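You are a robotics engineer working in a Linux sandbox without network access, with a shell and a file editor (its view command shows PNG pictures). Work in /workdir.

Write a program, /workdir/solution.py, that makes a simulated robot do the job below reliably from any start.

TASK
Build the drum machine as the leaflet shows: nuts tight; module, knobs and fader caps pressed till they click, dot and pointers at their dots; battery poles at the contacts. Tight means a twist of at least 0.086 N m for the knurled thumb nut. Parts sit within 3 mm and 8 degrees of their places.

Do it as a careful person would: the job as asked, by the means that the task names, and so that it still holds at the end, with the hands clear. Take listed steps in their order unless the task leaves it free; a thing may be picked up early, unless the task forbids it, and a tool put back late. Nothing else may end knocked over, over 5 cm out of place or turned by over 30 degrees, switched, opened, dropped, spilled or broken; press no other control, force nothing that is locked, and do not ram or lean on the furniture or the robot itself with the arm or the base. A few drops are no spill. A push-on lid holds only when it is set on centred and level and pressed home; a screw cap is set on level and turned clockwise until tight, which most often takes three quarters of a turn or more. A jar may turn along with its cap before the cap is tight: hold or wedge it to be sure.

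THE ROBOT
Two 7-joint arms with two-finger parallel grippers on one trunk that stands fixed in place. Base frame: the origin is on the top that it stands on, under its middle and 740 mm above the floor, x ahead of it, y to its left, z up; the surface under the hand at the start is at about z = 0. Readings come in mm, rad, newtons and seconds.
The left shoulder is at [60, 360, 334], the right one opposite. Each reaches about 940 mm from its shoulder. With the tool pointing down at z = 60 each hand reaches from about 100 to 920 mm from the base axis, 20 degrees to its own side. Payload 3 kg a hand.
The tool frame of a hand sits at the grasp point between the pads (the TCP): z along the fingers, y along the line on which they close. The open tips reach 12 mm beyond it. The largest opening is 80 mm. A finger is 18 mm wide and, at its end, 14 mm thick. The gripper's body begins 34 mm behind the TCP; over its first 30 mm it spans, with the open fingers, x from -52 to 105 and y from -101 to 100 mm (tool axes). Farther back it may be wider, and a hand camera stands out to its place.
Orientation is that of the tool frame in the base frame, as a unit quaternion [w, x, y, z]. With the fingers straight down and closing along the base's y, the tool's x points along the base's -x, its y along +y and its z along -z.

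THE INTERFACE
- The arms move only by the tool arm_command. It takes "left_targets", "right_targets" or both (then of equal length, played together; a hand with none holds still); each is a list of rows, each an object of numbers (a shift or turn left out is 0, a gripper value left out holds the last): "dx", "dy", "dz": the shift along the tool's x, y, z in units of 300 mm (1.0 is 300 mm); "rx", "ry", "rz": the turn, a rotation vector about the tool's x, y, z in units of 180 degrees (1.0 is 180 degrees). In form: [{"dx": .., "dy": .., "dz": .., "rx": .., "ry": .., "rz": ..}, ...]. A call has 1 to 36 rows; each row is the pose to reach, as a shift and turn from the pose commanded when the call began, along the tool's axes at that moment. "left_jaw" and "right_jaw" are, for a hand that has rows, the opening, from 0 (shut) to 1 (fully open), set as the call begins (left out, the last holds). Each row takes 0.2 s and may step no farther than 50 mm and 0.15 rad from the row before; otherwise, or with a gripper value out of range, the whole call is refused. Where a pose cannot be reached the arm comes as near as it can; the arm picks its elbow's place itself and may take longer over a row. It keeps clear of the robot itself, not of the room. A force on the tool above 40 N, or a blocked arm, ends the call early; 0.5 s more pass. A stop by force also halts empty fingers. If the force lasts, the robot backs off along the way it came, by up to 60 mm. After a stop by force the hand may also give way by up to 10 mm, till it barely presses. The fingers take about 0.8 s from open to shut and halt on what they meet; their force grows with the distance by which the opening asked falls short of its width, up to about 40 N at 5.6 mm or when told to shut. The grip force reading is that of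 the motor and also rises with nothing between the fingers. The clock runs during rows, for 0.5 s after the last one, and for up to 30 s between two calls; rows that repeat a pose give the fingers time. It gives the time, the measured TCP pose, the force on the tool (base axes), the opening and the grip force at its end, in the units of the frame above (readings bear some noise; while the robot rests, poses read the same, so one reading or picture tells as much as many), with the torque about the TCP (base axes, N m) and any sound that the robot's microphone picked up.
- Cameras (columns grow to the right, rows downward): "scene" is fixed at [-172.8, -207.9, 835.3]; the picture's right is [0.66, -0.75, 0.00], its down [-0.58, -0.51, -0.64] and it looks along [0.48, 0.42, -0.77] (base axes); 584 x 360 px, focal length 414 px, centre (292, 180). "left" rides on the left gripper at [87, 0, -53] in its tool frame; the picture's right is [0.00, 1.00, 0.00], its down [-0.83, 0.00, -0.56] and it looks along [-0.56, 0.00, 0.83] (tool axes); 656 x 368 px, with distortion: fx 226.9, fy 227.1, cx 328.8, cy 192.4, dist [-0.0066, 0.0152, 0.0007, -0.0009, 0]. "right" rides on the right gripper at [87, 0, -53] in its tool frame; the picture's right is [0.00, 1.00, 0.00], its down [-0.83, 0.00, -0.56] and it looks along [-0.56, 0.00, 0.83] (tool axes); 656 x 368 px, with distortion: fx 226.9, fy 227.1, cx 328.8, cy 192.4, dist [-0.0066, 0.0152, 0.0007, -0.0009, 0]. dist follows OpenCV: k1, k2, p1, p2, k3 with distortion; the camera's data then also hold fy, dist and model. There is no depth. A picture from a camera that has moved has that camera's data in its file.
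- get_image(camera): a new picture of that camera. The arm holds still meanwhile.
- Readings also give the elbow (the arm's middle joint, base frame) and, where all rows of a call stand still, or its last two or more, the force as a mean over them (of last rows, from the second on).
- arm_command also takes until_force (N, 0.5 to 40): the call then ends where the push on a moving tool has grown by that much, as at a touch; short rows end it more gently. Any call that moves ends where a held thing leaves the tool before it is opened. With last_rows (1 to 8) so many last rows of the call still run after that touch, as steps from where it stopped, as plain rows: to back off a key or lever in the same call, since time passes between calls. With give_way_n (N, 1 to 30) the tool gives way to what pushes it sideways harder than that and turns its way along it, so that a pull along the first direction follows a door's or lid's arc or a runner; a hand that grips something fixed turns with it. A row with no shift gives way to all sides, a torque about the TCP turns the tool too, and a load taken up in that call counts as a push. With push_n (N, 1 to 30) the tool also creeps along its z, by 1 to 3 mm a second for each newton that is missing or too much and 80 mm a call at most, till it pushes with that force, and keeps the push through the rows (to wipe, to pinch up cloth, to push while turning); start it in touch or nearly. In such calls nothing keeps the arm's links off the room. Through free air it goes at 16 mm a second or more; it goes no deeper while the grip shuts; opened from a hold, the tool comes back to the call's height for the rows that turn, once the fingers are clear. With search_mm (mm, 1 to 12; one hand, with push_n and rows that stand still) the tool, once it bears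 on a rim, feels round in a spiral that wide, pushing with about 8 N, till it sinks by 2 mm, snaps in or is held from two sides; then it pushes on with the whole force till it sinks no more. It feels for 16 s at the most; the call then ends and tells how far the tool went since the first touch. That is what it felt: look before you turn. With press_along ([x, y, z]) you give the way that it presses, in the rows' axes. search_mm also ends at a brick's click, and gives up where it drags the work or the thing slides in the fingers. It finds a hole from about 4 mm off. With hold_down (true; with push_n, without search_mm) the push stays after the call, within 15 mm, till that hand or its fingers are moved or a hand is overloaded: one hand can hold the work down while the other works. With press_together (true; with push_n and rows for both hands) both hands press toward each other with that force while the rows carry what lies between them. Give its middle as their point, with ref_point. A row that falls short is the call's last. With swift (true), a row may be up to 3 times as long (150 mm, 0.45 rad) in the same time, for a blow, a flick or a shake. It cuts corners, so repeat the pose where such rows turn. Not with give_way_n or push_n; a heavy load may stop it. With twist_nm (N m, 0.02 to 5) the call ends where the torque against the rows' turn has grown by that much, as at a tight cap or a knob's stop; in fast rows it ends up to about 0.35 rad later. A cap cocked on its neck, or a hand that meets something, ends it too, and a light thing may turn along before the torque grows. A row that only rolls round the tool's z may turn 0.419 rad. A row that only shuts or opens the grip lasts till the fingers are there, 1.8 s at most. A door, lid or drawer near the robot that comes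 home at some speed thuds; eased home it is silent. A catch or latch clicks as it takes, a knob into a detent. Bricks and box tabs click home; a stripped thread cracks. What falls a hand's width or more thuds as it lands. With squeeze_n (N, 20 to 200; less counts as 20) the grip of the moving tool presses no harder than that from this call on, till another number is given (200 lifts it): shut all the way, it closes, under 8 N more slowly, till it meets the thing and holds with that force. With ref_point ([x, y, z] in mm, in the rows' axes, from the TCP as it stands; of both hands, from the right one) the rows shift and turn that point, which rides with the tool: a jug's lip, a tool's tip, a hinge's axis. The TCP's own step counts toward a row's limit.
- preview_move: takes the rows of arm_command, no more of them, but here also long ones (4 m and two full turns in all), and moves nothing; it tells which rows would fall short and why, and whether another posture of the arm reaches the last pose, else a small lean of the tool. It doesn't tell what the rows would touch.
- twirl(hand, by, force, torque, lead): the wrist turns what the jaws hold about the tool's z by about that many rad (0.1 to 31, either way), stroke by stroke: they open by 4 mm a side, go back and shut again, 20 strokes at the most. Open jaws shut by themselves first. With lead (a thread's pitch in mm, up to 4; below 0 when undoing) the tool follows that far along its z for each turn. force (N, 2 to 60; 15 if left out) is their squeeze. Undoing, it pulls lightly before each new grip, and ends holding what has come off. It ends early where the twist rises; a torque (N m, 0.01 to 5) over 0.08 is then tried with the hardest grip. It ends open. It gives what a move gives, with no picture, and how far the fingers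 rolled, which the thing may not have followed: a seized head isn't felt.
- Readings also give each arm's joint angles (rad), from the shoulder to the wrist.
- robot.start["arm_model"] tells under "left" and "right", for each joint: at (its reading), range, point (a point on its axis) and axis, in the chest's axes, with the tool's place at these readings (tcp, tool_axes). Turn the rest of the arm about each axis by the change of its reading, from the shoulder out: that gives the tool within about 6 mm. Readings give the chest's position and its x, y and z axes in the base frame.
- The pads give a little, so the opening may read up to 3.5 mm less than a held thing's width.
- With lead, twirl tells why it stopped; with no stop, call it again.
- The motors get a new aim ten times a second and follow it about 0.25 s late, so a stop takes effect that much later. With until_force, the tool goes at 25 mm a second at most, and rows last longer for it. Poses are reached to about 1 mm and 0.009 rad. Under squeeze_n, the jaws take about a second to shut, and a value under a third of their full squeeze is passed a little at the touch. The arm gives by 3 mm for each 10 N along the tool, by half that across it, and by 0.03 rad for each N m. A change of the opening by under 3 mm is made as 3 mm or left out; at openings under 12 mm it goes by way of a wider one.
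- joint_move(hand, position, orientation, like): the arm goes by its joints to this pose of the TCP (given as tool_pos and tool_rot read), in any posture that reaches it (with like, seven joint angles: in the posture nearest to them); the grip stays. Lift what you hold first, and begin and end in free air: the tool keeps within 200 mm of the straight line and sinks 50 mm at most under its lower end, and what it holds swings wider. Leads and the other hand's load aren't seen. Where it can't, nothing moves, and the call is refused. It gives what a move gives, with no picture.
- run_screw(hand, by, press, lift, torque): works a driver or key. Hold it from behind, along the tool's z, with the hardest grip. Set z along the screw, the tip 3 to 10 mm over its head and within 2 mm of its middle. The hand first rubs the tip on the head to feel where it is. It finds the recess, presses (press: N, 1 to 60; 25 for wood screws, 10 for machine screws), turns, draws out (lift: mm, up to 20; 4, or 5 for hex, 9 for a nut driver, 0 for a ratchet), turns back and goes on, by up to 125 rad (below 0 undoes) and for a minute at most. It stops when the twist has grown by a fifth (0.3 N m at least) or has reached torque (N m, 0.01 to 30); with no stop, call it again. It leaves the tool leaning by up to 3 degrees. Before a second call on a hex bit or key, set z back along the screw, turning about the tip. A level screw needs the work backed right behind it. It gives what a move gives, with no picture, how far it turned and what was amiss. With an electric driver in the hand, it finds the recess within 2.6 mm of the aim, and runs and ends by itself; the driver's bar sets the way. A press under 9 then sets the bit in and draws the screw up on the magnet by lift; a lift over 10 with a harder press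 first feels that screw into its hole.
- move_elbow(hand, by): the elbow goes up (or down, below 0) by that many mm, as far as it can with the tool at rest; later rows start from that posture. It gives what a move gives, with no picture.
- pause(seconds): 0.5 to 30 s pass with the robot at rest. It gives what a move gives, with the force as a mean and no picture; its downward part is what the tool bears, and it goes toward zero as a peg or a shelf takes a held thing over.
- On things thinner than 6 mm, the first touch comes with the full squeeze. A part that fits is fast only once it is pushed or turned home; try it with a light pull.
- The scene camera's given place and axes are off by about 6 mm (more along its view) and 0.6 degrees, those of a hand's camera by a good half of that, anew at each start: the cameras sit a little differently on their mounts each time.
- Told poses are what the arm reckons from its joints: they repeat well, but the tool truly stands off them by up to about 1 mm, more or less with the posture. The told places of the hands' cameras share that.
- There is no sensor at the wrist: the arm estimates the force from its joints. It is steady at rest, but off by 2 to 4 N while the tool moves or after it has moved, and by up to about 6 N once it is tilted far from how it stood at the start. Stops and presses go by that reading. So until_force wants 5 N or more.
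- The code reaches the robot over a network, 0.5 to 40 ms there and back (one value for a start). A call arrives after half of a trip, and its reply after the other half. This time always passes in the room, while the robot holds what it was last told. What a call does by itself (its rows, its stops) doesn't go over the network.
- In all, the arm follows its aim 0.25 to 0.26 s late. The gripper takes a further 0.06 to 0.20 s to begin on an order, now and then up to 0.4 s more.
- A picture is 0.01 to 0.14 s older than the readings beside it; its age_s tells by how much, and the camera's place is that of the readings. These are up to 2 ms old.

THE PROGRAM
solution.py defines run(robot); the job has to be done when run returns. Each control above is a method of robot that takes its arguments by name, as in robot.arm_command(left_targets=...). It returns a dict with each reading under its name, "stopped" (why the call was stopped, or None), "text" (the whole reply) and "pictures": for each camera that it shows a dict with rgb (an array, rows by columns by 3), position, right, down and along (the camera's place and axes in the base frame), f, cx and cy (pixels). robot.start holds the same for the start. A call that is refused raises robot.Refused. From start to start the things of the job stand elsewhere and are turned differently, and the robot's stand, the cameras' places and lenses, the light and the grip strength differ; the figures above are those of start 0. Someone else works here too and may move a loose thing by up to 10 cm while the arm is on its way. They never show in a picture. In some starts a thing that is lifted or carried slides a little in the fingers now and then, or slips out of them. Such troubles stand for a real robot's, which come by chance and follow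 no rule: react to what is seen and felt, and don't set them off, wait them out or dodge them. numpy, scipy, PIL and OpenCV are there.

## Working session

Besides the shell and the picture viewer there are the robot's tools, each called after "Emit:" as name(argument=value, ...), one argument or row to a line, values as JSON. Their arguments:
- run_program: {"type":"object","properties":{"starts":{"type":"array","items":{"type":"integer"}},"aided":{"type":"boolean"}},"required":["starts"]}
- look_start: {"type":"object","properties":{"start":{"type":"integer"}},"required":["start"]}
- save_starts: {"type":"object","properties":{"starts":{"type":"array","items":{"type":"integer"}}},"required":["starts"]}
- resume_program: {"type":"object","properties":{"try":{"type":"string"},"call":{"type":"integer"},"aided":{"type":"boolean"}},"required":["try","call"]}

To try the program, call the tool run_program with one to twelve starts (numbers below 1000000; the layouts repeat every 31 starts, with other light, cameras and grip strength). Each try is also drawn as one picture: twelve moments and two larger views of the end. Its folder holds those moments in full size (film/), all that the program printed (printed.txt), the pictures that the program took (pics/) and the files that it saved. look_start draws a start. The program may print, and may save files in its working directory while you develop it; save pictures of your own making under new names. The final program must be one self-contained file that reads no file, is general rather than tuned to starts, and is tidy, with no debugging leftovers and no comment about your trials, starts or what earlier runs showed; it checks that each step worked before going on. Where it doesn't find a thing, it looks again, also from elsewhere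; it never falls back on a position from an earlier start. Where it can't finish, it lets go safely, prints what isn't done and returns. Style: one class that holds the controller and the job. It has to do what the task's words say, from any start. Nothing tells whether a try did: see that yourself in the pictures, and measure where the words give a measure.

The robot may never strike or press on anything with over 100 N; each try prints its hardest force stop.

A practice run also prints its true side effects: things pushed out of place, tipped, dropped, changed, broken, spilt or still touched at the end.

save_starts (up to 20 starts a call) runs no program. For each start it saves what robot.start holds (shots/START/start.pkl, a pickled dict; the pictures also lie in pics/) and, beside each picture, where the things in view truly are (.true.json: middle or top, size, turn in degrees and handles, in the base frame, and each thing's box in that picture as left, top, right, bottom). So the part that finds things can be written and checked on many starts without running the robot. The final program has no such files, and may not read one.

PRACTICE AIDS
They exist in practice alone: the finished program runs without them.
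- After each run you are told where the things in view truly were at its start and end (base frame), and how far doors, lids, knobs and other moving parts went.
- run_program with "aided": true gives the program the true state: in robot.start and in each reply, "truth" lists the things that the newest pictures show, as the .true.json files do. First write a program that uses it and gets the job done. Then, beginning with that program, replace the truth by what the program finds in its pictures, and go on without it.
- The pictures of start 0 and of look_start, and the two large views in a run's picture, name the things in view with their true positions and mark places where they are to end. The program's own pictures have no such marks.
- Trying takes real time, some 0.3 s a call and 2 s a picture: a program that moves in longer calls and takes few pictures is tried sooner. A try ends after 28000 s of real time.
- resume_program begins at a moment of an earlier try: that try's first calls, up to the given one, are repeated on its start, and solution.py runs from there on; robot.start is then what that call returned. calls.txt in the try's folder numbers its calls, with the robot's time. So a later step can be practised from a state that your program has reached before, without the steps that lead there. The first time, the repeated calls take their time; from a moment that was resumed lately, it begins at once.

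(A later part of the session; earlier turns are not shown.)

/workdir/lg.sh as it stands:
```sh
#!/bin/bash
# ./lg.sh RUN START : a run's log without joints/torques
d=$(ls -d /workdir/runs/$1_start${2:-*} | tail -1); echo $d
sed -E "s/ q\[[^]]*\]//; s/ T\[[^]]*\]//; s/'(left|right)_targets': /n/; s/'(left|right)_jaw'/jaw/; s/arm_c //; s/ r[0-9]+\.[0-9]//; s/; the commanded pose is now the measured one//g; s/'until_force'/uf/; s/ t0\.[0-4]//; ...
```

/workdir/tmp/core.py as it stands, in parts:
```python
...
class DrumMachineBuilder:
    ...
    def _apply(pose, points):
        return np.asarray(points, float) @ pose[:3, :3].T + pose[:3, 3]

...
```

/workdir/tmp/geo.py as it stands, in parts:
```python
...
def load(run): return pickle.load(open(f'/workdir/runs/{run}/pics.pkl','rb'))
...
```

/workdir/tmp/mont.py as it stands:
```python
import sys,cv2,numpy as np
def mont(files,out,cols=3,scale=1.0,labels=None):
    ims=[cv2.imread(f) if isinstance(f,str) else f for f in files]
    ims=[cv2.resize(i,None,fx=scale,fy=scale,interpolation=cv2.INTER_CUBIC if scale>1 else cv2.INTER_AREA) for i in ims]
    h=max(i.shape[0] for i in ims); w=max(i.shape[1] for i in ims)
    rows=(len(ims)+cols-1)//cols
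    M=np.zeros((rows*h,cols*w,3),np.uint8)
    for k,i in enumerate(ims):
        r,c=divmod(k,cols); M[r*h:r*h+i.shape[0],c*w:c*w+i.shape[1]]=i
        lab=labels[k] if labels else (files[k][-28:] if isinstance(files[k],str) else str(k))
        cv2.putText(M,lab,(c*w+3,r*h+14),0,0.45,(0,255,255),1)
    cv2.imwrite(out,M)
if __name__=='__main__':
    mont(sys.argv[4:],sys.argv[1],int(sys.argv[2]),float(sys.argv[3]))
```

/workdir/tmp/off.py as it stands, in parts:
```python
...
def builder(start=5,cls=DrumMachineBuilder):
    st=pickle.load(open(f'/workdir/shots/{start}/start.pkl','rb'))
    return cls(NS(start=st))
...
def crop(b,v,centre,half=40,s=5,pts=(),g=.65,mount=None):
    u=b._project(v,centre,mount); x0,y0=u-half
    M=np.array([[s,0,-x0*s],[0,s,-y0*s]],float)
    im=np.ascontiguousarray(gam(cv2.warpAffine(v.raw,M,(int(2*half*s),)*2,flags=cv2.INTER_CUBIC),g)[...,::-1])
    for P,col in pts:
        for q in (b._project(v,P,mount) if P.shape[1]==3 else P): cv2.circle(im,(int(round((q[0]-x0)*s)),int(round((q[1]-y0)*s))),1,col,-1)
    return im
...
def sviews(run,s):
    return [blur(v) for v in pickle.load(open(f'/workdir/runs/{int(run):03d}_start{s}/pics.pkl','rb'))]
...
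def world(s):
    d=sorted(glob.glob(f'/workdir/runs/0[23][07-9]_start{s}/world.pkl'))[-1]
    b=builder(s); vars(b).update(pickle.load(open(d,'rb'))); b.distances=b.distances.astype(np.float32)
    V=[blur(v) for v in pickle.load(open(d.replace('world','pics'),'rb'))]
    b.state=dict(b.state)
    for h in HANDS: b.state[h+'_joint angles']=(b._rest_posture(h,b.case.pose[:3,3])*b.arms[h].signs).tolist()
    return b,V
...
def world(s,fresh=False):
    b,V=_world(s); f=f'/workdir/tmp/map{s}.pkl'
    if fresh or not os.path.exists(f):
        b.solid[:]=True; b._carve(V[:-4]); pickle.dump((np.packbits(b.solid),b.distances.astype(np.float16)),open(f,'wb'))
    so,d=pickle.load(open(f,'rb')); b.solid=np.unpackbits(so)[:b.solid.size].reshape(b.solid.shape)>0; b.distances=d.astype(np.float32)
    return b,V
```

View /workdir/runs/033_start14/film.png

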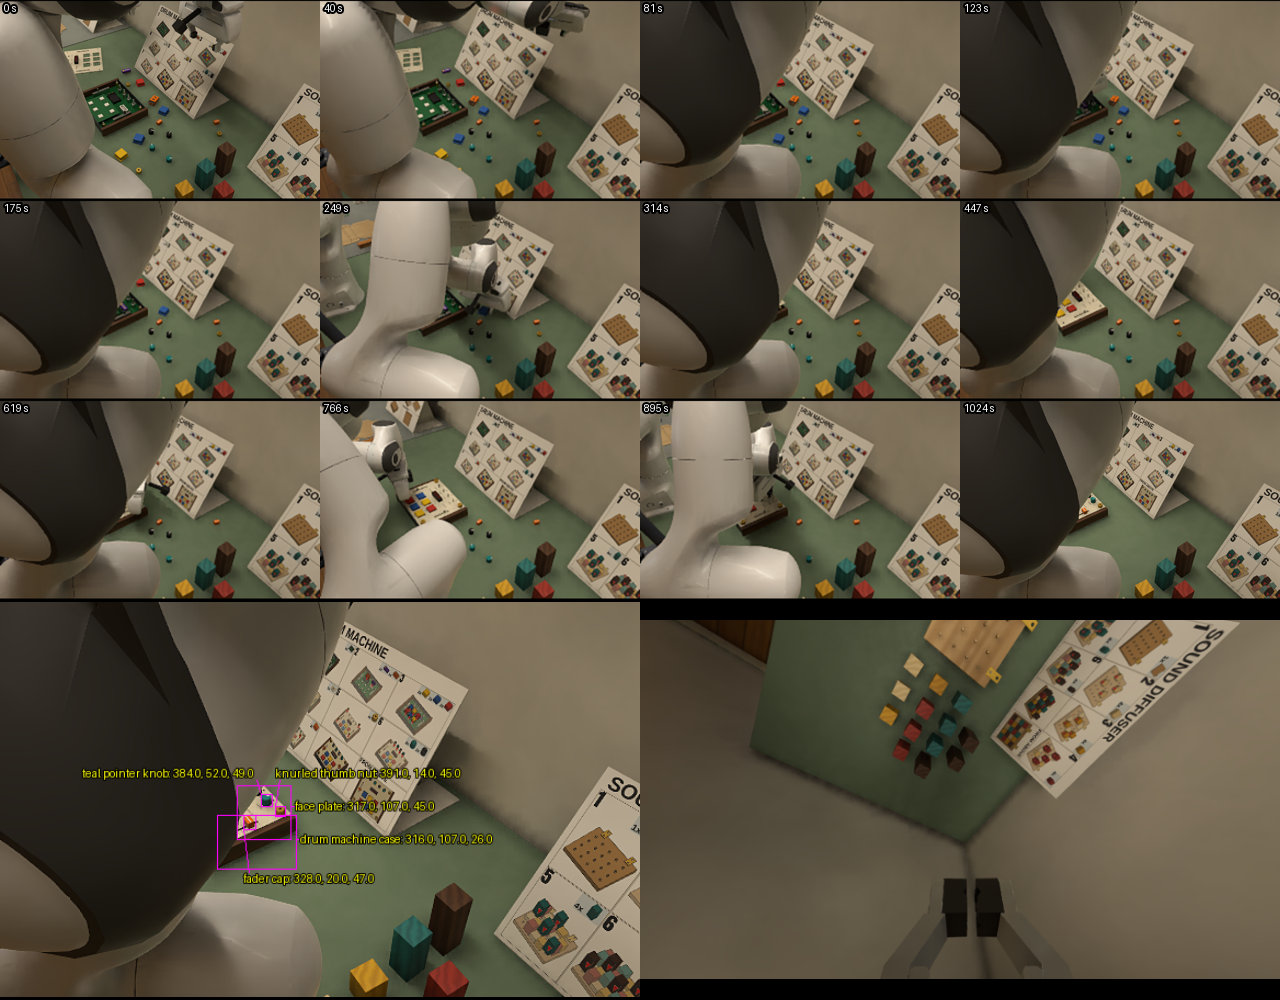

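```bash
cd /workdir && ./lg.sh 033 5 | awk '/^STEP 1 /{p=1} p' | head -90 | cut -c1-210
```

```text
STEP 1 battery orange t126 real 114 call 69
 HOVER left [478.65 202.05 0. ] y54.0 grip 270 0 cost 0.1
 #70 joint l {} -> [478.8 202.4 97.3] y-36.0 F[0.0, -1.1, 1.6] w22.1 g0.1 t129 
 #71 l {n1} -> [478.8 202.5 97.3] y-36.1 F[0.4, -0.8, 1.6] w22.1 g0.0 t129 
 #72 pic 21 left hover battery
 fit 2 3 [477.03 199.15 0. ] y56.9 d [0.38 -0.9 0. 0. 0. -1.05] 120 0.73
 #73 l {uf: 12, n4, jaw: 60.4} -> [476.9 199.2 21.9] y-33.1 F[0.2, -0.2, 0.8] w60.0 g0.0 t134 
 #74 l {'squeeze_n': 200, n1, jaw: 0.0} -> [476.8 199.2 21.9] y-33.1 F[0.4, -0.2, 0.9] w47.8 g32.0 t136 
 #75 pic 22 left grasp battery
 fit 2 2 [477.89 199.77 -0.66] y56.9 d [0.25 0.61 0.21 0. 0. 0. ] 74 0.49
 HELD [-1.07 0.6 22.56] y-90.1
 #76 l {n2} -> [476.8 199.3 96.8] y-33.1 F[0.4, 0.0, -0.2] w47.8 g31.6 t137 
RELAY left battery
 REFUSED joint_move {} the battery slipped out of the fingers
TROUBLE attempt the battery slipped out of the fingers @ ['_fetch', '_set_down', '_set_down', '_view_from', '_travel', '_swing', '_call', '_call']
SLIP battery from [477.89 199.77] at [460. 275. 97.6]
SEARCH ('battery', 'orange') [('left', np.float64(460.0), np.float64(275.0), 300.0)]
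 #77 joint l {} -> [508.5 274.9 210.2] y-0.0 t30.0 F[0.1, 0.3, -0.2] w0.0 g25.2 t140 
 #78 pic 23 left search
NEW battery orange [466.62 268.91] 0.74
 TRUTH square battery [464.0, 264.0, 9.0] 55.0 0 [0.0, 17.0]
STEP 1 battery orange t140 real 128 call 78
 HOVER left [466.62 268.91 0. ] y54.0 grip 0 0 cost 0.4
 #79 joint l {} -> [466.9 269.5 96.9] y54.1 F[1.0, 0.2, 0.9] w0.0 g24.7 t143 
 #80 l {n1} -> [466.7 269.6 96.8] y54.1 F[0.5, 0.1, 0.8] w0.0 g24.9 t143 
 #81 pic 24 left hover battery
 fit 2 3 [464.23 265.31 0. ] y55.5 d [-0.39 0.4 0. 0. 0. 1.51] 123 0.75
 #82 l {uf: 12, n4, jaw: 37.6} -> [463.9 265.6 21.9] y55.5 F[0.5, -0.3, 1.1] w38.0 g0.0 t148 
 #83 l {'squeeze_n': 200, n1, jaw: 0.0} -> [463.9 265.6 22. ] y55.5 F[0.5, -0.1, 1.2] w25.3 g31.8 t149 
 #84 pic 25 left grasp battery
 fit 2 2 [464.24 265.98 -1.01] y55.5 d [-0.02 -0.19 0.3 0. 0. 0. ] 54 0.6
 HELD [-0.51 0.07 23.01] y0.0
 #85 l {n2} -> [464.2 265.5 97. ] y55.4 F[-0.1, 0.1, 0.5] w25.3 g31.7 t150 
 #86 joint l {} -> [339.7 64.1 97.3] y-90.2 F[-0.3, 0.6, 0.6] w25.3 g31.7 t154 
 #87 l {n1} -> [339.7 64.2 97.3] y-90.1 F[-0.2, 0.7, 0.7] w25.3 g32.0 t154 
 #88 pic 26 left seat battery
 fit 2 2 [338.69 63.68 73.53] y-90.1 d [-0.8 0. 0.25 0. 0. 0. ] 57 0.59
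 HOLD battery [-0.8 0. -0.75 0. 0. -0. ]
 fit 2 3 [310.39 31.84 0. ] y-90.3 d [0.1 0.31 0. 0. 0. 0.11] 230 0.83
 fit 1 6 [310.35 31.64 -0.1 ] y-90.4 d [-0.04 -0.2 -0.1 -0.05 0.1 -0.07] 154 0.93
 REFUSED arm_command {uf: 12, n4} the battery slipped out of the fingers
TROUBLE attempt the battery slipped out of the fingers @ ['_insert', '_insert', '_line', '_play', '_call', '_call']
SLIP battery from [464.24 265.98] at [340.9 64.1 55.4]
 #89 l {n1, jaw: 5.0} -> [340.9 64.1 55.4] y-90.2 F[-1.0, 0.3, 2.0] w3.9 g0.0 t158 
 #90 l {n4} -> [340.5 64.7 97.1] y-90.2 F[0.2, 0.2, 0.1] w3.9 g0.1 t159 
SEARCH ('battery', 'orange') [('left', np.float64(340.5), np.float64(64.7), 300.0)]
 #91 joint l {} -> [364.7 22.6 210.9] y-60.2 t29.9 F[-0.8, 0.3, -0.6] w3.9 g0.0 t162 
 #92 pic 27 left search
 #93 joint l {} -> [323.7 622.4 350.3] y59.9 t30.3 F[1.1, -0.4, 2.4] w3.9 g0.1 t165 
 #94 joint l {} -> [254.2 692.4 351. ] y60.1 t29.8 F[0.6, 0.0, 1.6] w3.9 g0.0 t166 
 #95 pic 28 left search
 #96 joint l {} -> [482.7 664.2 350.8] y30.0 t30.0 F[0.1, 0.0, 1.2] w3.9 g0.0 t168 
 #97 pic 29 left search
 #98 joint l {} -> [625.6 562.9 350.7] y120.2 t30.0 F[-0.5, -1.7, 2.6] w3.9 g0.1 t171 
 #99 pic 30 left search
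 #100 joint l {} -> [625.3 301.8 350.6] y120.1 t29.9 F[-0.2, 0.0, 1.9] w3.9 g0.1 t173 
 #101 joint l {} -> [625.8 232.1 350.6] y120.2 t29.9 F[0.6, -0.7, 3.1] w3.9 g0.1 t174 
 #102 pic 31 left search
 #103 joint l {} -> [448.6 270. 350.7] y-0.2 t30.0 F[1.0, 0.3, -0.2] w3.9 g0.0 t177 
 #104 pic 32 left search
 #105 joint l {} -> [194.1 118. 350.6] y-60.1 t30.1 F[-1.2, 1.5, 0.4] w3.9 g0.1 t179 
 #106 pic 33 left search
MOVED pad blue [151.69 -232.12] [144.89 -237.95]
 #107 joint l {} -> [458.2 318.1 526.5] y-11.0 F[-0.7, -0.2, -0.9] w3.9 g0.1 t182 
 #108 joint l {} -> [337.3 799.7 656.3] y54.7 t5.3 F[0.9, -0.1, 1.1] w3.9 g0.1 t185 
 #109 joint r {} -> [477.3 -548. 599.8] y-16.6 F[1.0, -0.6, -1.9] w80.0 g0.0 t188 
 #110 joint r {} -> [194.3 -97.8 350.4] y59.9 t29.9 F[0.0, -0.4, -0.6] w80.0 g0.1 t190 
 #111 pic 34 right search
MOVED pad blue [144.89 -237.95] [152.95 -232.16]
 #112 joint r {} -> [432.8 -35.9 350.3] y30.3 t30.1 F[0.9, -0.4, -0.6] w80.0 g0.1 t192 
 #113 pic 35 right search
 #114 joint r {} -> [625.7 -77.4 350.6] y120.0 t30.0 F[-0.4, -1.0, 0.9] w80.0 g0.1 t195 
 #115 pic 36 right search
 #116 joint r {} -> [626.1 -146.7 395.9] y119.9 t30.0 F[-0.8, -0.9, 0.6] w80.0 g0.1 t197 
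 #117 joint r {} -> [625.4 -387.1 350.4] y119.9 t30.0 F[0.2, -0.5, 0.4] w80.0 g0.2 t198 
 #118 pic 37 right search
 #119 joint r {} -> [488.6 -399.8 350.8] y-0.2 t30.1 F[2.2, -0.6, -0.9] w80.0 g0.0 t202 
 #120 pic 38 right search
 #121 joint r {} -> [312.1 -544.9 350.3] y-29.9 t29.9 F[2.7, -1.3, -0.7] w80.0 g0.0 t204 
 #122 pic 39 right search
 TRUTH square battery [340.0, 63.0, 30.0] -92.0 9 [18.0, 42.0]
STEP 1 battery orange t204 real 189 call 122
SEARCH ('battery', 'orange') ()
 #123 joint r {} -> [194.2 -97.6 350. ] y60.0 t29.9 F[-0.1, -2.1, -0.4] w80.0 g0.0 t208 
 #124 pic 40 right search
 #125 joint r {} -> [432.2 -35.2 350.3] y30.1 t30.1 F[1.0, -1.1, 0.1] w80.0 g0.0 t210 
 #126 pic 41 right search
 #127 joint r {} -> [625.8 -77.9 350.8] y120.1 t30.0 F[0.3, -0.4, -0.7] w80.0 g0.1 t212 
 #128 pic 42 right search
 #129 joint r {} -> [625.9 -148.5 350.6] y120.1 t29.9 F[0.5, -0.9, -0.6] w80.0 g0.3 t214 
```

```bash
cd /workdir && ./lg.sh 033 1 | awk '/^STEP 1 /{p=1} p' | grep -vE "^ fit" | head -110 | cut -c1-190
```

```text
STEP 1 battery orange t126 real 116 call 70
 HOVER left [468.4 163.67 0. ] y78.0 grip 270 0 cost 0.1
 #71 joint l {} -> [468.5 163.7 97. ] y-12.3 F[-1.5, 0.0, 0.0] w22.2 g0.1 t129 
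 #72 l {n1} -> [468.5 163.7 96.9] y-12.3 F[-1.6, 0.0, 0.0] w22.2 g0.1 t130 
 #73 pic 21 left hover battery
 #74 l {uf: 12, n4, jaw: 60.4} -> [467.8 159.1 21.7] y-11.2 F[-2.3, 1.6, 2.3] w60.2 g0.0 t135 
 #75 l {'squeeze_n': 200, n1, jaw: 0.0} -> [467.8 159. 21.8] y-11.2 F[-2.2, 1.3, 2.6] w47.8 g28.2 t137 
 #76 pic 22 left grasp battery
 HELD [-0.32 0.56 22.74] y-90.1
 REFUSED arm_command {n2} the battery slipped out of the fingers
TROUBLE attempt the battery slipped out of the fingers @ ['_fetch', '_pick_up', '_line', '_play', '_call', '_call']
SLIP battery from [468.41 159.21] at [467.3 159.6 96.6]
SEARCH ('battery', 'orange') [('left', np.float64(467.3), np.float64(159.6), 300.0)]
 #77 joint l {} -> [509.3 134.8 211. ] y-29.9 t30.1 F[-3.0, 0.8, -2.0] w0.0 g19.6 t140 
 #78 pic 23 left search
NEW battery orange [468.59 166.61] 0.74
 TRUTH square battery [466.0, 162.0, 9.0] 58.0 0 [0.0, 17.0]
STEP 1 battery orange t140 real 129 call 78
 HOVER left [468.59 166.61 0. ] y60.0 grip 270 0 cost 0.3
 #79 joint l {} -> [468.9 166.6 97. ] y-30.0 F[-1.0, 0.2, 0.6] w0.0 g19.8 t143 
 #80 l {n1} -> [468.8 166.4 96.9] y-30.0 F[-1.1, 0.3, 0.7] w0.0 g19.5 t144 
 #81 pic 24 left hover battery
 #82 l {uf: 12, n4, jaw: 60.4} -> [465.9 161.5 22.2] y-31.3 F[1.2, -0.4, 0.5] w60.7 g0.1 t149 
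 #83 l {'squeeze_n': 200, n1, jaw: 0.0} -> [465.9 161.5 22.3] y-31.3 F[1.4, -0.5, 0.5] w47.8 g27.6 t150 
 #84 pic 25 left grasp battery
 HELD [-0.7 -0.26 22.32] y-90.2
 #85 l {n2} -> [466.2 161.9 97. ] y-31.2 F[0.0, -0.9, 0.2] w47.8 g27.9 t151 
RELAY left battery
 #86 joint l {} -> [439.7 319.2 97.6] y-30.0 F[-0.1, -1.4, -1.2] w47.8 g27.9 t153 
 #87 l {n1} -> [439.5 319.2 97.5] y-30.1 F[0.0, -1.2, -1.2] w47.8 g28.0 t153 
 #88 pic 26 left setdown
 #89 l {uf: 12, n2} -> [440. 319.2 32.8] y-30.1 F[1.7, 1.7, -0.5] w47.8 g27.5 t157 
 #90 l {uf: 8, n6} -> [439.6 318.5 22.2] y-30.1 F[-0.3, -0.1, 0.9] w47.8 g27.6 t158 STOP stopped in row 6 (left hand): TOUCH 
 #91 l {n1, jaw: 55.8} -> [439.6 318.6 22.2] y-30.1 F[-0.4, -0.2, 0.7] w55.9 g0.1 t159 
 #92 l {n4} -> [439.9 319.2 96.9] y-30.1 F[-0.9, -0.9, -0.3] w55.9 g0.0 t161 
 HOVER left [440. 320. 0.] y60.0 grip 0 0 cost 0.1
 #93 joint l {} -> [439.8 319.3 96.5] y60.0 F[-0.5, 1.2, -0.5] w55.9 g0.1 t164 
 #94 l {n1} -> [439.8 319.4 96.5] y59.9 F[-0.5, 1.2, -0.8] w55.9 g0.0 t164 
 #95 pic 27 left hover battery
MOVED battery orange [440. 320.] [445.1 326.08]
 #96 l {uf: 12, n4, jaw: 37.6} -> [440.5 318.7 21.9] y59.3 F[-0.1, -0.5, 1.5] w38.0 g0.0 t169 
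 #97 l {'squeeze_n': 200, n1, jaw: 0.0} -> [440.5 318.7 21.9] y59.3 F[-0.1, -0.5, 1.6] w25.2 g28.1 t170 
 #98 pic 28 left grasp battery
 HELD [-0.74 0.19 22.26] y-0.1
 #99 l {n2} -> [441. 318.7 97.5] y59.3 F[-0.1, 0.2, -1.2] w25.2 g28.4 t171 
 REFUSED joint_move {} the battery slipped out of the fingers
TROUBLE attempt the battery slipped out of the fingers @ ['_deliver', '_deliver', '_view_from', '_travel', '_swing', '_call', '_call']
SLIP battery from [441.04 319.24] at [408.4 208.5 96.6]
SEARCH ('battery', 'orange') [('left', np.float64(408.4), np.float64(208.5), 300.0)]
 #100 joint l {} -> [450.6 183.9 210.6] y-29.8 t30.0 F[0.8, 0.5, 1.0] w0.0 g21.3 t176 
 #101 pic 29 left search
NEW battery orange [420.68 260.29] 0.94
 TRUTH square battery [418.0, 260.0, 9.0] -6.0 180 [0.0, 17.0]
STEP 1 battery orange t176 real 162 call 101
 HOVER left [420.68 260.29 0. ] y174.0 grip 90 0 cost 0.3
 #102 joint l {} -> [420.5 259.9 97. ] y-96.0 F[-0.5, -0.2, 0.6] w0.0 g22.0 t179 
 #103 l {n1} -> [420.5 259.8 97. ] y-95.9 F[-0.4, -0.2, 0.6] w0.0 g22.1 t180 
 #104 pic 30 left hover battery
 HOVER left [418.35 259.74 0. ] y-5.5 grip 270 0 cost 0.0
 #105 joint l {} -> [418.5 259.9 96.9] y-95.4 F[0.6, 0.8, -0.3] w0.0 g21.7 t183 
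 #106 l {n1} -> [418.6 259.9 97. ] y-95.4 F[0.5, 0.7, -0.3] w0.0 g21.6 t184 
 #107 pic 31 left hover battery
 #108 l {uf: 12, n4, jaw: 60.4} -> [417.8 259.9 22.1] y-95.4 F[1.1, 0.4, 1.7] w60.3 g0.1 t189 
 #109 l {'squeeze_n': 200, n1, jaw: 0.0} -> [417.8 260. 22.1] y-95.4 F[1.5, 0.1, 1.9] w47.8 g28.5 t190 
 #110 pic 32 left grasp battery
 HELD [-0. -0.03 22.1 ] y-89.9
 #111 l {n2} -> [417.6 259.8 96.8] y-95.4 F[-1.2, 0.0, -1.1] w47.8 g27.5 t191 
RELAY left battery
 #112 joint l {} -> [439.8 320.6 97.4] y-95.4 F[-0.9, -2.1, 1.4] w47.8 g27.6 t192 
 #113 l {n1} -> [439.9 320.1 97.3] y-95.4 F[-1.1, -2.3, 1.3] w47.8 g27.8 t193 
 #114 pic 33 left setdown
 #115 l {uf: 12, n2} -> [440.2 319.9 31.9] y-95.4 F[-0.1, 0.2, 0.7] w47.8 g27.8 t196 
 #116 l {uf: 8, n6} -> [439.9 319.6 21.8] y-95.4 F[0.0, 0.5, 0.4] w47.8 g27.6 t198 STOP stopped in row 6 (left hand): TOUCH 
 #117 l {n1, jaw: 55.8} -> [439.8 319.6 21.8] y-95.4 F[0.0, 0.5, 0.3] w55.8 g0.1 t199 
 #118 l {n4} -> [439.7 319.7 97.2] y-95.4 F[0.9, 2.1, -1.3] w55.8 g0.1 t201 
 HOVER left [440. 320. 0.] y-5.5 grip 0 0 cost 0.1
 #119 joint l {} -> [439.3 319.9 96.7] y-5.5 F[1.8, 2.5, 0.4] w55.8 g0.1 t204 
 #120 l {n1} -> [439.3 319.9 96.7] y-5.6 F[1.9, 2.4, 0.6] w55.8 g0.0 t204 
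 #121 pic 34 left hover battery
 #122 l {uf: 12, n4, jaw: 37.6} -> [429.7 320. 22.2] y-6.1 F[1.2, -0.9, 1.0] w37.8 g0.1 t210 
 #123 l {'squeeze_n': 200, n1, jaw: 0.0} -> [429.7 320. 22.2] y-6.1 F[1.5, -0.9, 1.6] w25.4 g28.4 t211 
 #124 pic 35 left grasp battery
 HELD [0. -0.05 22.2 ] y-0.2
 #125 l {n2} -> [430.5 320. 96.7] y-6.1 F[-0.9, 2.0, -1.9] w25.4 g28.0 t212 
 #126 joint l {} -> [349.9 116.5 97.2] y-90.0 F[-0.8, 2.3, -0.4] w25.4 g28.1 t214 
 #127 l {n1} -> [350.1 116.9 97.4] y-90.0 t0.5 F[-0.5, 1.9, -0.4] w25.4 g27.4 t215 
 #128 pic 36 left seat battery
 HOLD battery [0. 0. 0. 0. 0. 0.]
 #129 l {uf: 12, n4} -> [350. 116.3 54.5] y-90.0 t0.5 F[-0.5, 0.5, -0.7] w25.4 g27.6 t218 
 #130 l {n3} -> [348.7 116.5 54.7] y-90.0 t0.5 F[0.3, 0.5, -2.4] w25.4 g27.8 t219 
 #131 l {n3} -> [349.2 116.6 54.3] y-90.0 t0.5 F[-0.2, -0.2, 0.1] w25.4 g28.2 t220 
 ALIGNED [-0.16 -0.02 0. 0.16 0.16 -0.15]
 #132 l {uf: 9, n7} -> [349.4 116.1 44.2] y-90.1 t0.6 F[0.1, 0.3, 1.2] w25.4 g28.2 t222 STOP stopped in row 7 (left hand): TOUCH 
 #133 l {'push_n': 8, 'search_mm': 3, n3} -> [348.5 113.5 41.4] y-89.5 t1.7 F[-0.4, 0.9, 0.7] w25.2 g28.1 t231 STOP stopped in row 3 (left hand): it sank and bears again, or is held from two
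 INSERTED battery foot-rest 1.1 off [-0.54 -3.08 1.1 -1.29 -0.65 0.64]
 #134 l {n1, jaw: 29.0} -> [348.5 113.5 41.4] y-89.5 t1.7 F[-0.3, 0.9, -0.1] w29.2 g0.1 t232 
 #135 l {n4} -> [347.4 115.1 96.9] y-89.5 t1.7 F[0.3, -0.1, -1.0] w29.2 g0.0 t234 
 #136 pic 37 left verify battery
 ONSEAT battery [-0.64 -0.01 5.24 0. 0. 1.42]
 TRUTH drum machine case [320.0, 85.0, 26.0] -90.0 0 [0.0, 52.0]
 TRUTH square battery [349.0, 103.0, 30.0] -90.0 172 [18.0, 42.0]
TROUBLE attempt the battery does not sit right @ ['_verify', '_verify', '_misgive']
STEP 1 battery orange t234 real 225 call 136
REGRIP
 #137 joint l {} -> [591.9 331.7 366.9] y-26.7 F[-0.9, 1.0, 1.6] w29.2 g0.1 t236 
 #138 joint l {} -> [305.5 776. 685.2] y54.4 t7.0 F[-0.3, -0.3, -1.4] w29.2 g0.1 t239 
 #139 joint r {} -> [609.6 -264.4 459.5] y44.3 F[-0.9, -0.8, -1.1] w80.0 g0.1 t242 
 #140 joint r {} -> [348.3 116.2 97. ] y89.7 F[-0.2, -0.6, -0.1] w80.0 g0.1 t244 
 #141 r {n1} -> [348.5 116.1 97.1] y90.2 F[-0.6, -0.8, -0.2] w80.0 g0.1 t244 
 #142 pic 38 right regrip battery
```

```bash
cd /workdir && for s in 1 3 14; do echo == $s; ./lg.sh 033 $s | grep -E "HOLD|INSERTED|search_mm|POINTED|ONSEAT" | cut -c1-120 | sed -E 's/ +/ /g; s/#[0-9]+ . \{.push_n.: 8, .search_mm.*/SEARCHED/' | awk '/HOLD/{if(l)print l; l=$0; next}{l=l" |"$0} END{print l}' | sed -E 's/ 0\. -?0\. -?0\.\]/]/g; s/INSERTED [a-z]+ foot-rest/f/; s/ONSEAT [a-z]+/S/' | cut -c1-230; done
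```

```text
== 1
 HOLD module [0.1 0. 0.24 -0. 0. -0. ] | f -0.2 off [0.24 -0.25 0.75 -0.01 -0.26 0.25] | S [-0.17 -0. -0.58 -0. -0. -0.27]
 HOLD battery [0. 0. 0.] | SEARCHED | f 1.1 off [-0.54 -3.08 1.1 -1.29 -0.65 0.64] | S [-0.64 -0.01 5.24 0. 0. 1.42] | ONSEAT battery [-0.97 -0. -3.7 0.02 0. 10.44]
 HOLD battery [0. 0. 0.] | f -1.0 off [0.05 -0.33 -0.98 0. -0. 0.22] | S [-0.42 -0. -3.07 -0. 0. -0.08]
 HOLD pad [-0. -0. 0.65 0. -0. 0. ] | f 1.0 off [0.35 0.2 5.46 -0.18 0.17 0.13] | S [-0.13 -0. 1.22 -0. -0. -0.15]
 HOLD pad [-0. 0. 0.67 0. -0. 0. ] | f 0.0 off [0.13 -0.04 4.52 -0.27 0.19 -0.14] | S [0.29 -0. 0.63 -0. -0. 0.04]
 HOLD pad [-0.5 0. -0.4 -0. -0. -0. ] | f -0.8 off [0.33 0.08 3.73 -0.19 -0.22 -0.07] | S [0.24 -0. 0.23 0. -0. 1.88]
 HOLD pad [-0. -0.5 0.76 -0. -0. -0. ] | f 0.2 off [0.24 -0.26 4.68 0.06 -0.08 -0.02] | S [-0. -0.1 0.2 0. 0. -0.64]
 HOLD pad [-0. -0. 0.44 0. 0. -0. ] | f -0.8 off [-0.08 -0.36 3.66 0.24 -0.06 0.19] | S [0.17 0. 0.37 0. 0. -0.32]
 HOLD pad [-0. 0. 0.31 -0. -0. 0. ] | f -0.3 off [0.37 0.05 4.2 0.05 -0.01 0.11] | S [0.43 -0. 0.43 0. 0. 0.51]
 HOLD plate [-0.4 -0.46 -0.44 0.1 0.37 -0.16] | f 4.0 off [0.23 -0.52 3.9 -0.15 0.15 -0.07]
 HOLD plate [0.11 -0.13 0.07 0.01 -0.04 -0.03] | f 4.7 off [0.36 -0.56 4.67 -0.11 0.02 -0.15]
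 HOLD plate [-0.09 0.07 0.03 0.01 -0. -0.02] | f 4.9 off [0.04 -0.46 4.87 0.28 0.12 -0.05]
 HOLD plate [-0.18 0.5 -0.52 0.11 -0.1 -0.16] | f 4.8 off [0.07 -0.61 4.81 0.05 -0.01 0.01]
== 3
 HOLD module [0.11 -0. 0.09 0. 0. 0. ] | f 0.0 off [-0.2 -0.02 1.01 0.08 -0.33 0.26] | S [-0.12 0. -0.45 0. 0. 0.13]
 HOLD battery [0.51 -0. -0.11 0. -0. -0. ] | SEARCHED | f 0.3 off [-0.04 -2.13 0.27 -0.28 0.07 -0.15] | S [1.15 -0.01 -2.21 -0. -0. -0.21]
 HOLD pad [0. 0. 0.18 -0. -0. -0. ] | f -1.0 off [-0.42 -0.16 3.51 0.03 -0.18 -0.1 ] | S [-0.26 0. 0.42 0. -0. -0.19]
 HOLD pad [0.5 -0. 2.05 0. -0. 0. ] | f 0.7 off [-0.3 -0.09 5.23 -0.11 0.12 0.1 ] | S [0.15 -0. 0.56 0. 0. 0.2 ]
 HOLD pad [0.5 -0. -0.47 -0. -0. 0. ] | f -0.2 off [-0.08 0.1 4.31 0.06 0.13 0.04] | S [0.11 -0. -0.05 0. -0. 0.19]
 HOLD pad [0. -0. 0.72 0. -0. 0. ] | f 0.3 off [0.12 0.21 4.8 -0.11 0.43 0.02] | S [-0.22 0. 0.57 -0. -0. 1.22]
 HOLD pad [0. 0. 0.] | f -0.5 off [0.14 -0.16 4.05 0.08 -0.07 0.11] | S [-0.1 0. 0.04 -0. 0. 0.73]
 HOLD pad [0. -0. -0.29 -0. -0. -0. ] | f -1.3 off [0.12 -0.31 3.17 -0.12 0.2 0.03] | S [-0.05 0. 0.4 -0. 0. 0.25]
 HOLD plate [0.12 0.29 0.24 0.11 0.07 -0.04] | f 0.2 off [0.04 0.3 0.19 -0.04 0.03 -0.13] | S [0.27 0.19 0.1 -0.1 -0.02 -0.15]
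 HOLD nut [-0.51 0.3 0.16 0. 0. -0. ] | f 0.1 off [-0.96 0.45 4.63 0.01 -0.05 -0.11] | S [-0.4 -0.18 -0.26 0. 0. 0. ]
 HOLD nut [0. 0.29 -0.21 -0. 0. -0. ] | f 0.0 off [-0. -0.23 4.51 -0.29 0.12 -0.15] | S [-0.25 0.02 0.2 0. 0. 0. ]
 HOLD nut [0.08 -0.15 -0.29 0. 0. 0. ] | f 0.1 off [0.17 -0.14 4.55 -0.22 -0.05 -0.1 ] | S [-0.11 -0.04 -0.05 0. 0. 0. ]
 HOLD nut [-0.01 -0.69 -0.12 0. 0. 0. ] | f 0.2 off [0.12 -0.51 4.67 0.12 0.41 -0.19]
== 14
 HOLD module [0.63 -0. -0.4 0. -0. 0. ] | f -0.6 off [0.34 0.14 0.35 0.12 0.16 0.2 ] | S [-0.13 0. -0.59 0. 0. 0.58]
 HOLD battery [0.13 -0. -0.2 0. -0. 0. ] | SEARCHED | f -0.9 off [-0.1 -2.36 -0.93 -0.42 -0.1 0.33] | S [0.42 0. 2.05 -0. -0. -0.29]
 HOLD pad [-0. 0. -0.41 -0. -0. 0. ] | f -0.7 off [-0.17 0.22 3.75 0.08 0.03 0.26] | S [0. -0.11 -0.52 0. -0. 0.84]
 HOLD pad [0.5 -0. 0.45 0. 0. 0. ] | f -0.5 off [-0. 0.36 4.04 -0.04 -0.09 -0.15] | S [-0.21 0. 0.06 0. -0. -0.14]
 HOLD pad [-0. -0. -0.03 0. 0. 0. ] | f -0.2 off [-0.6 -0.16 4.25 -0.03 0.21 -0.21] | S [0.02 -0. 0.11 -0. 0. 0.22]
 HOLD pad [0. -0.5 0.16 0. 0. 0. ] | f -0.8 off [-0.24 0.15 3.67 -0.06 -0.05 0.03] | S [-0. 0.33 2.32 -0. -0. -0.27]
 HOLD pad [-0. 0. 1.01 -0. -0. 0. ] | f 0.9 off [0.12 -0.21 5.42 0.05 0.28 -0.23] | S [0.29 -0. 0.29 -0. 0. 0.09]
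 HOLD pad [0.5 -0. -0.01 -0. -0. 0. ] | f -0.7 off [-0.06 0.63 3.85 0.07 0.09 -0.16] | S [0.14 -0. -0.36 0. -0. -0.2 ]
 HOLD plate [0.97 0.22 0.29 0.02 -0.08 -0.02] | f 0.4 off [0.35 0.41 0.46 -0.1 -0.09 0.02] | S [0.06 0.34 -0.05 -0.14 -0.12 -0. ]
 HOLD nut [0.09 -0.05 -0.1 -0. -0. -0. ] | f 0.2 off [-0.32 0.32 4.7 -0.15 -0.11 -0.1 ] | S [-0.34 -0.12 0.21 0. 0. 0. ]
 HOLD nut [0. -0.09 -0.22 -0. 0. 0. ] | f 0.3 off [-0.58 -0.06 4.77 0.09 0.09 0.06] | S [-0.33 -0.01 0.22 0. 0. 0. ]
 HOLD nut [-0.01 0.02 -0.06 -0. 0. -0. ] | f -0.3 off [0.08 -0.35 4.2 -0.2 0.29 -0.17] | S [-0.21 0.04 0.39 0. 0. 0. ]
 HOLD nut [0. 0.73 0.67 0. 0. 0. ] | f 1.0 off [0.87 -0.47 5.55 0.05 -0. -0.06] | S [-0.35 -0.21 -0.19 0. 0. 0. ]
 HOLD knob [0.29 0.34 0.39 -0.01 -0. 5.21] | SEARCHED | f -0.2 off [0.91 -0.95 1.09 0.58 -0.2 0.2 ]
 HOLD knob [-0.27 -0.28 0.29 0.01 0.04 -4.15]
 HOLD knob [0.12 0.14 0.01 0. 0.01 -1.23] | POINTED [-53.26 68.54 41.39] y-1.5 t0.6 | S [-0.09 -0.11 -0.44 0. 0. 1.36]
 HOLD knob [-0.38 -0.43 -0.39 -0. 0. -0.54] | f -0.1 off [0.33 0.05 1.24 0.13 0.17 -0.4 ]
 HOLD knob [-0.2 -0.23 -0.24 0.01 -0.01 3.16] | POINTED [-17.86 68.07 41. ] y2.8 | S [-0.08 -0.09 -0.48 0. 0. 0.68]
 HOLD knob [-0.08 -0.06 -0.05 -0. -0. 1.53] | f -0.2 off [0. 0.18 1.06 -0. -0.09 0.03]
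 HOLD knob [-0.31 -0.2 -0.44 -0. -0. 0.57] | POINTED [18.02 67.72 40.62] y0.6 | S [0.08 0.05 -0.55 -0. 0. -1.97]
 HOLD knob [0.03 0.03 0.21 0. -0.01 -2.39] | SEARCHED | f -0.2 off [1. -0.9 1.12 0.24 -0.01 0.14]
 HOLD knob [0.07 0.07 -0.11 -0. -0.01 1.68] | POINTED [54.75 69.08 41.01] y1.8 | S [-0.28 -0.28 0.43 0. -0. -1.16]
 HOLD cap [0. 0. 0.51 0. -0. 0. ] | SEARCHED | f 0.3 off [1.77 -0.23 1.15 0.02 0.12 -0.18] | S [-0.01 -0.48 -1.13 0. -0. -0.5 ]
 HOLD cap [0.65 -0. -0.01 0. 0. 0. ] | f 0.2 off [-0.36 -0.29 1.13 -0.04 0.03 0.23] | S [-0.42 0. 0.45 -0. 0. 0.1 ]
```

```bash
cd /workdir && ./lg.sh 033 1 | grep -E "TRUTH|^STEP" | head -40 | cut -c1-130; cat tmp/m4.py; ./lg.sh 033 3 | awk '/^STEP 12 /{p=1} p' | grep -vE "^ fit" | head -40 | cut -c1-250
```

```text
 TRUTH drum machine case [320.0, 85.0, 26.0] -90.0 0 [0.0, 52.0]
STEP 0 module purple t86 real 82 call 49
 TRUTH drum machine case [320.0, 85.0, 26.0] -90.0 0 [0.0, 52.0]
 TRUTH sound module [349.0, 39.0, 25.0] -90.0 0 [17.0, 32.0]
STEP 1 battery orange t126 real 116 call 70
 TRUTH square battery [466.0, 162.0, 9.0] 58.0 0 [0.0, 17.0]
STEP 1 battery orange t140 real 129 call 78
 TRUTH square battery [418.0, 260.0, 9.0] -6.0 180 [0.0, 17.0]
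STEP 1 battery orange t176 real 162 call 101
 TRUTH drum machine case [320.0, 85.0, 26.0] -90.0 0 [0.0, 52.0]
 TRUTH square battery [349.0, 103.0, 30.0] -90.0 172 [18.0, 42.0]
STEP 1 battery orange t234 real 225 call 136
 TRUTH drum machine case [320.0, 85.0, 26.0] -90.0 0 [0.0, 52.0]
 TRUTH square battery [349.0, 105.0, 30.0] -90.0 172 [18.0, 42.0]
STEP 2 pad blue t259 real 252 call 154
 TRUTH drum machine case [320.0, 85.0, 26.0] -90.0 0 [0.0, 52.0]
 TRUTH blue drum pad [302.0, 128.0, 37.0] -180.0 0 [28.0, 46.0]
STEP 3 pad yellow t277 real 272 call 169
 TRUTH drum machine case [320.0, 85.0, 26.0] -90.0 0 [0.0, 52.0]
 TRUTH yellow drum pad [302.0, 85.0, 37.0] 180.0 0 [28.0, 46.0]
STEP 4 pad red t299 real 299 call 187
 TRUTH drum machine case [320.0, 85.0, 26.0] -90.0 0 [0.0, 52.0]
 TRUTH red drum pad [302.0, 42.0, 37.0] 91.0 0 [28.0, 46.0]
STEP 5 pad red t323 real 329 call 207
 TRUTH drum machine case [320.0, 85.0, 26.0] -90.0 0 [0.0, 52.0]
 TRUTH red drum pad [256.0, 128.0, 37.0] 90.0 0 [28.0, 46.0]
STEP 6 pad blue t387 real 400 call 247
 TRUTH drum machine case [320.0, 85.0, 26.0] -90.0 0 [0.0, 52.0]
 TRUTH blue drum pad [256.0, 85.0, 37.0] 0.0 0 [28.0, 46.0]
STEP 7 pad yellow t409 real 428 call 264
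 TRUTH drum machine case [320.0, 85.0, 26.0] -90.0 0 [0.0, 52.0]
 TRUTH yellow drum pad [256.0, 42.0, 37.0] 90.0 0 [28.0, 46.0]
STEP 8 plate cream t429 real 456 call 281
STEP 8 plate cream t486 real 532 call 315
STEP 8 plate cream t498 real 548 call 322
STEP 8 plate cream t519 real 578 call 339
STEP 8 plate cream t530 real 590 call 346
STEP 8 plate cream t553 real 620 call 365
STEP 8 plate cream t564 real 633 call 372
from off import *
# m4.py RUN START cols scale idx...
V=sviews(sys.argv[1],int(sys.argv[2])); cols=int(sys.argv[3]); sc=float(sys.argv[4]); idx=[int(a) for a in sys.argv[5:]]
mont([np.ascontiguousarray(gam(V[k].raw,.85)[::-1,::-1,::-1] if V[k].camera!='scene' else V[k].raw[...,::-1]) for k in idx],'/workdir/tmp/a.png',cols,sc,[f"{k} {V[k].camera} {V[k].tag}" for k in idx])
STEP 12 nut yellow t637 real 865 call 338
 HOVER left [298.12 -209.63 0. ] y-0.0 grip 330 0 cost 0.3
 #339 joint r {} -> [299.6 -768.5 691.2] y-54.6 t6.7 F[0.8, -1.3, -0.1] w32.6 g0.1 t639 
 #340 joint l {} -> [298.5 -209.3 90. ] y-30.1 F[0.2, -0.9, 0.6] w36.9 g0.1 t641 
 #341 l {n1} -> [298.2 -209.5 89.8] y-30.2 F[0.9, -0.8, 0.3] w36.9 g0.1 t642 
 #342 pic 66 left hover nut
MOVED knob black [275.74 -142.6 ] [281.82 -140.38]
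 #343 l {uf: 12, n4, jaw: 29.4} -> [297.7 -210. 14.9] y-30.2 F[-0.8, 0.3, 2.0] w29.6 g0.1 t646 
 #344 l {'squeeze_n': 200, n1, jaw: 0.0} -> [297.6 -210. 14.7] y-30.2 F[-0.8, 0.2, 2.0] w17.1 g33.8 t647 
 #345 pic 67 left grasp nut
 HELD [-0.17 0.51 14.91] y-30.2
 #346 l {n2} -> [297.9 -209.9 90.2] y-30.2 F[0.5, -1.1, 1.3] w17.1 g34.0 t648 
 #347 joint l {} -> [364.6 -49.4 184.9] y-66.8 t30.8 F[0.3, -1.4, 0.3] w17.1 g33.7 t650 
 REFUSED joint_move {} joint_move was refused: it found no way there; nothing moved
 #348 l {n10} -> [272.2 100. 91.1] y-85.6 t11.9 F[0.7, -1.5, 1.3] w17.1 g34.3 t653 left hand out of reach, approached as far as the arm can: row 7 (row 7: the arm would meet the robot's body; short by 5.0 mm and 0.017 rad)
TROUBLE attempt the left hand did not arrive: it fell short @ ['_deliver', '_deliver', '_view_from', '_travel', '_expect_at']
 #349 l {n3} -> [268.7 104.7 121.3] y-85.8 t11.8 F[0.5, -2.3, 0.0] w17.1 g34.0 t656 
STEP 12 nut yellow t656 real 890 call 349
 #350 l {n3} -> [269.3 35.1 122.6] y-85.6 t11.7 F[1.2, -0.4, 0.2] w17.1 g34.5 t658 
 REFUSED joint_move {} joint_move was refused: it found no way there; nothing moved
 #351 l {n18} -> [317.9 74.1 138.1] y33.6 t22.9 F[-0.5, -0.5, 1.1] w17.1 g34.3 t662 
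 #352 l {n18} -> [268.4 169. 96.2] y153.3 t6.2 F[1.0, -1.0, 0.9] w17.1 g34.0 t666 
 #353 l {n4} -> [242.2 185.8 90.4] y178.9 t0.6 F[2.3, -0.9, -0.3] w17.1 g34.2 t667 
 #354 l {n1} -> [242.3 185.7 90.3] y178.9 t0.6 F[2.1, -0.8, -0.4] w17.1 g34.2 t668 
 #355 pic 68 left seat nut
 HOLD nut [-0.01 -0.69 -0.12 0. 0. 0. ]
 #356 l {uf: 12, n3} -> [243.2 186.7 66.2] y178.9 t0.6 F[1.1, -0.4, 0.2] w17.1 g33.9 t670 
 #357 l {n3} -> [243.3 186.8 66. ] y178.9 t0.6 F[1.0, -0.4, 1.1] w17.1 g34.2 t671 
 #358 l {n3} -> [243.2 186.2 66.4] y178.9 t0.6 F[1.3, -0.2, -0.3] w17.1 g34.7 t672 
 ALIGNED [-0.22 0.01 -0.37 -0.12 -0.41 0.19]
 #359 l {uf: 9, n5} -> [243.1 185.7 58.7] y178.9 t0.6 F[0.9, -0.8, -0.3] w17.1 g33.9 t674 STOP stopped in row 5 (left hand): TOUCH 
 INSERTED nut foot-rest 0.2 off [0.12 -0.51 4.67 0.12 0.41 -0.19]
 #360 l {n1, jaw: 26.4} -> [243.1 185.8 58.6] y178.9 t0.6 F[0.2, -0.8, -0.7] w27.1 g0.1 t674 
 #361 l {n1} -> [242.9 185.4 55.9] y178.9 F[0.2, -0.8, -0.4] w27.1 g0.0 t675 
 #362 l {'squeeze_n': 20, n2, jaw: 0.0} -> [242.8 185.8 55.8] y178.9 F[-0.3, -0.7, 0.3] w17.4 g19.9 t677 
Traceback (most recent call last):
 File "solution.py", line 1792, in run
 job.main()
 ~~~~~~~~^^
 File "solution.py", line 1786, in main
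```

```bash
cd /workdir/tmp && cat > t44.py <<'E'
from off import *
b=builder(14); V=sviews(33,14); w=pickle.load(open('/workdir/runs/033_start14/world.pkl','rb')); b.mount=w['mount']
C=w['case'].pose; ims=[]
for k in (12,13,14,15):
    v=V[k]; ims.append(crop(b,v,b._apply(C,[0,0,20]),half=165,s=2.2,g=.6))
mont(ims,'a.png',2,1)
E
python3 t44.py
```

```text
(no output)
```

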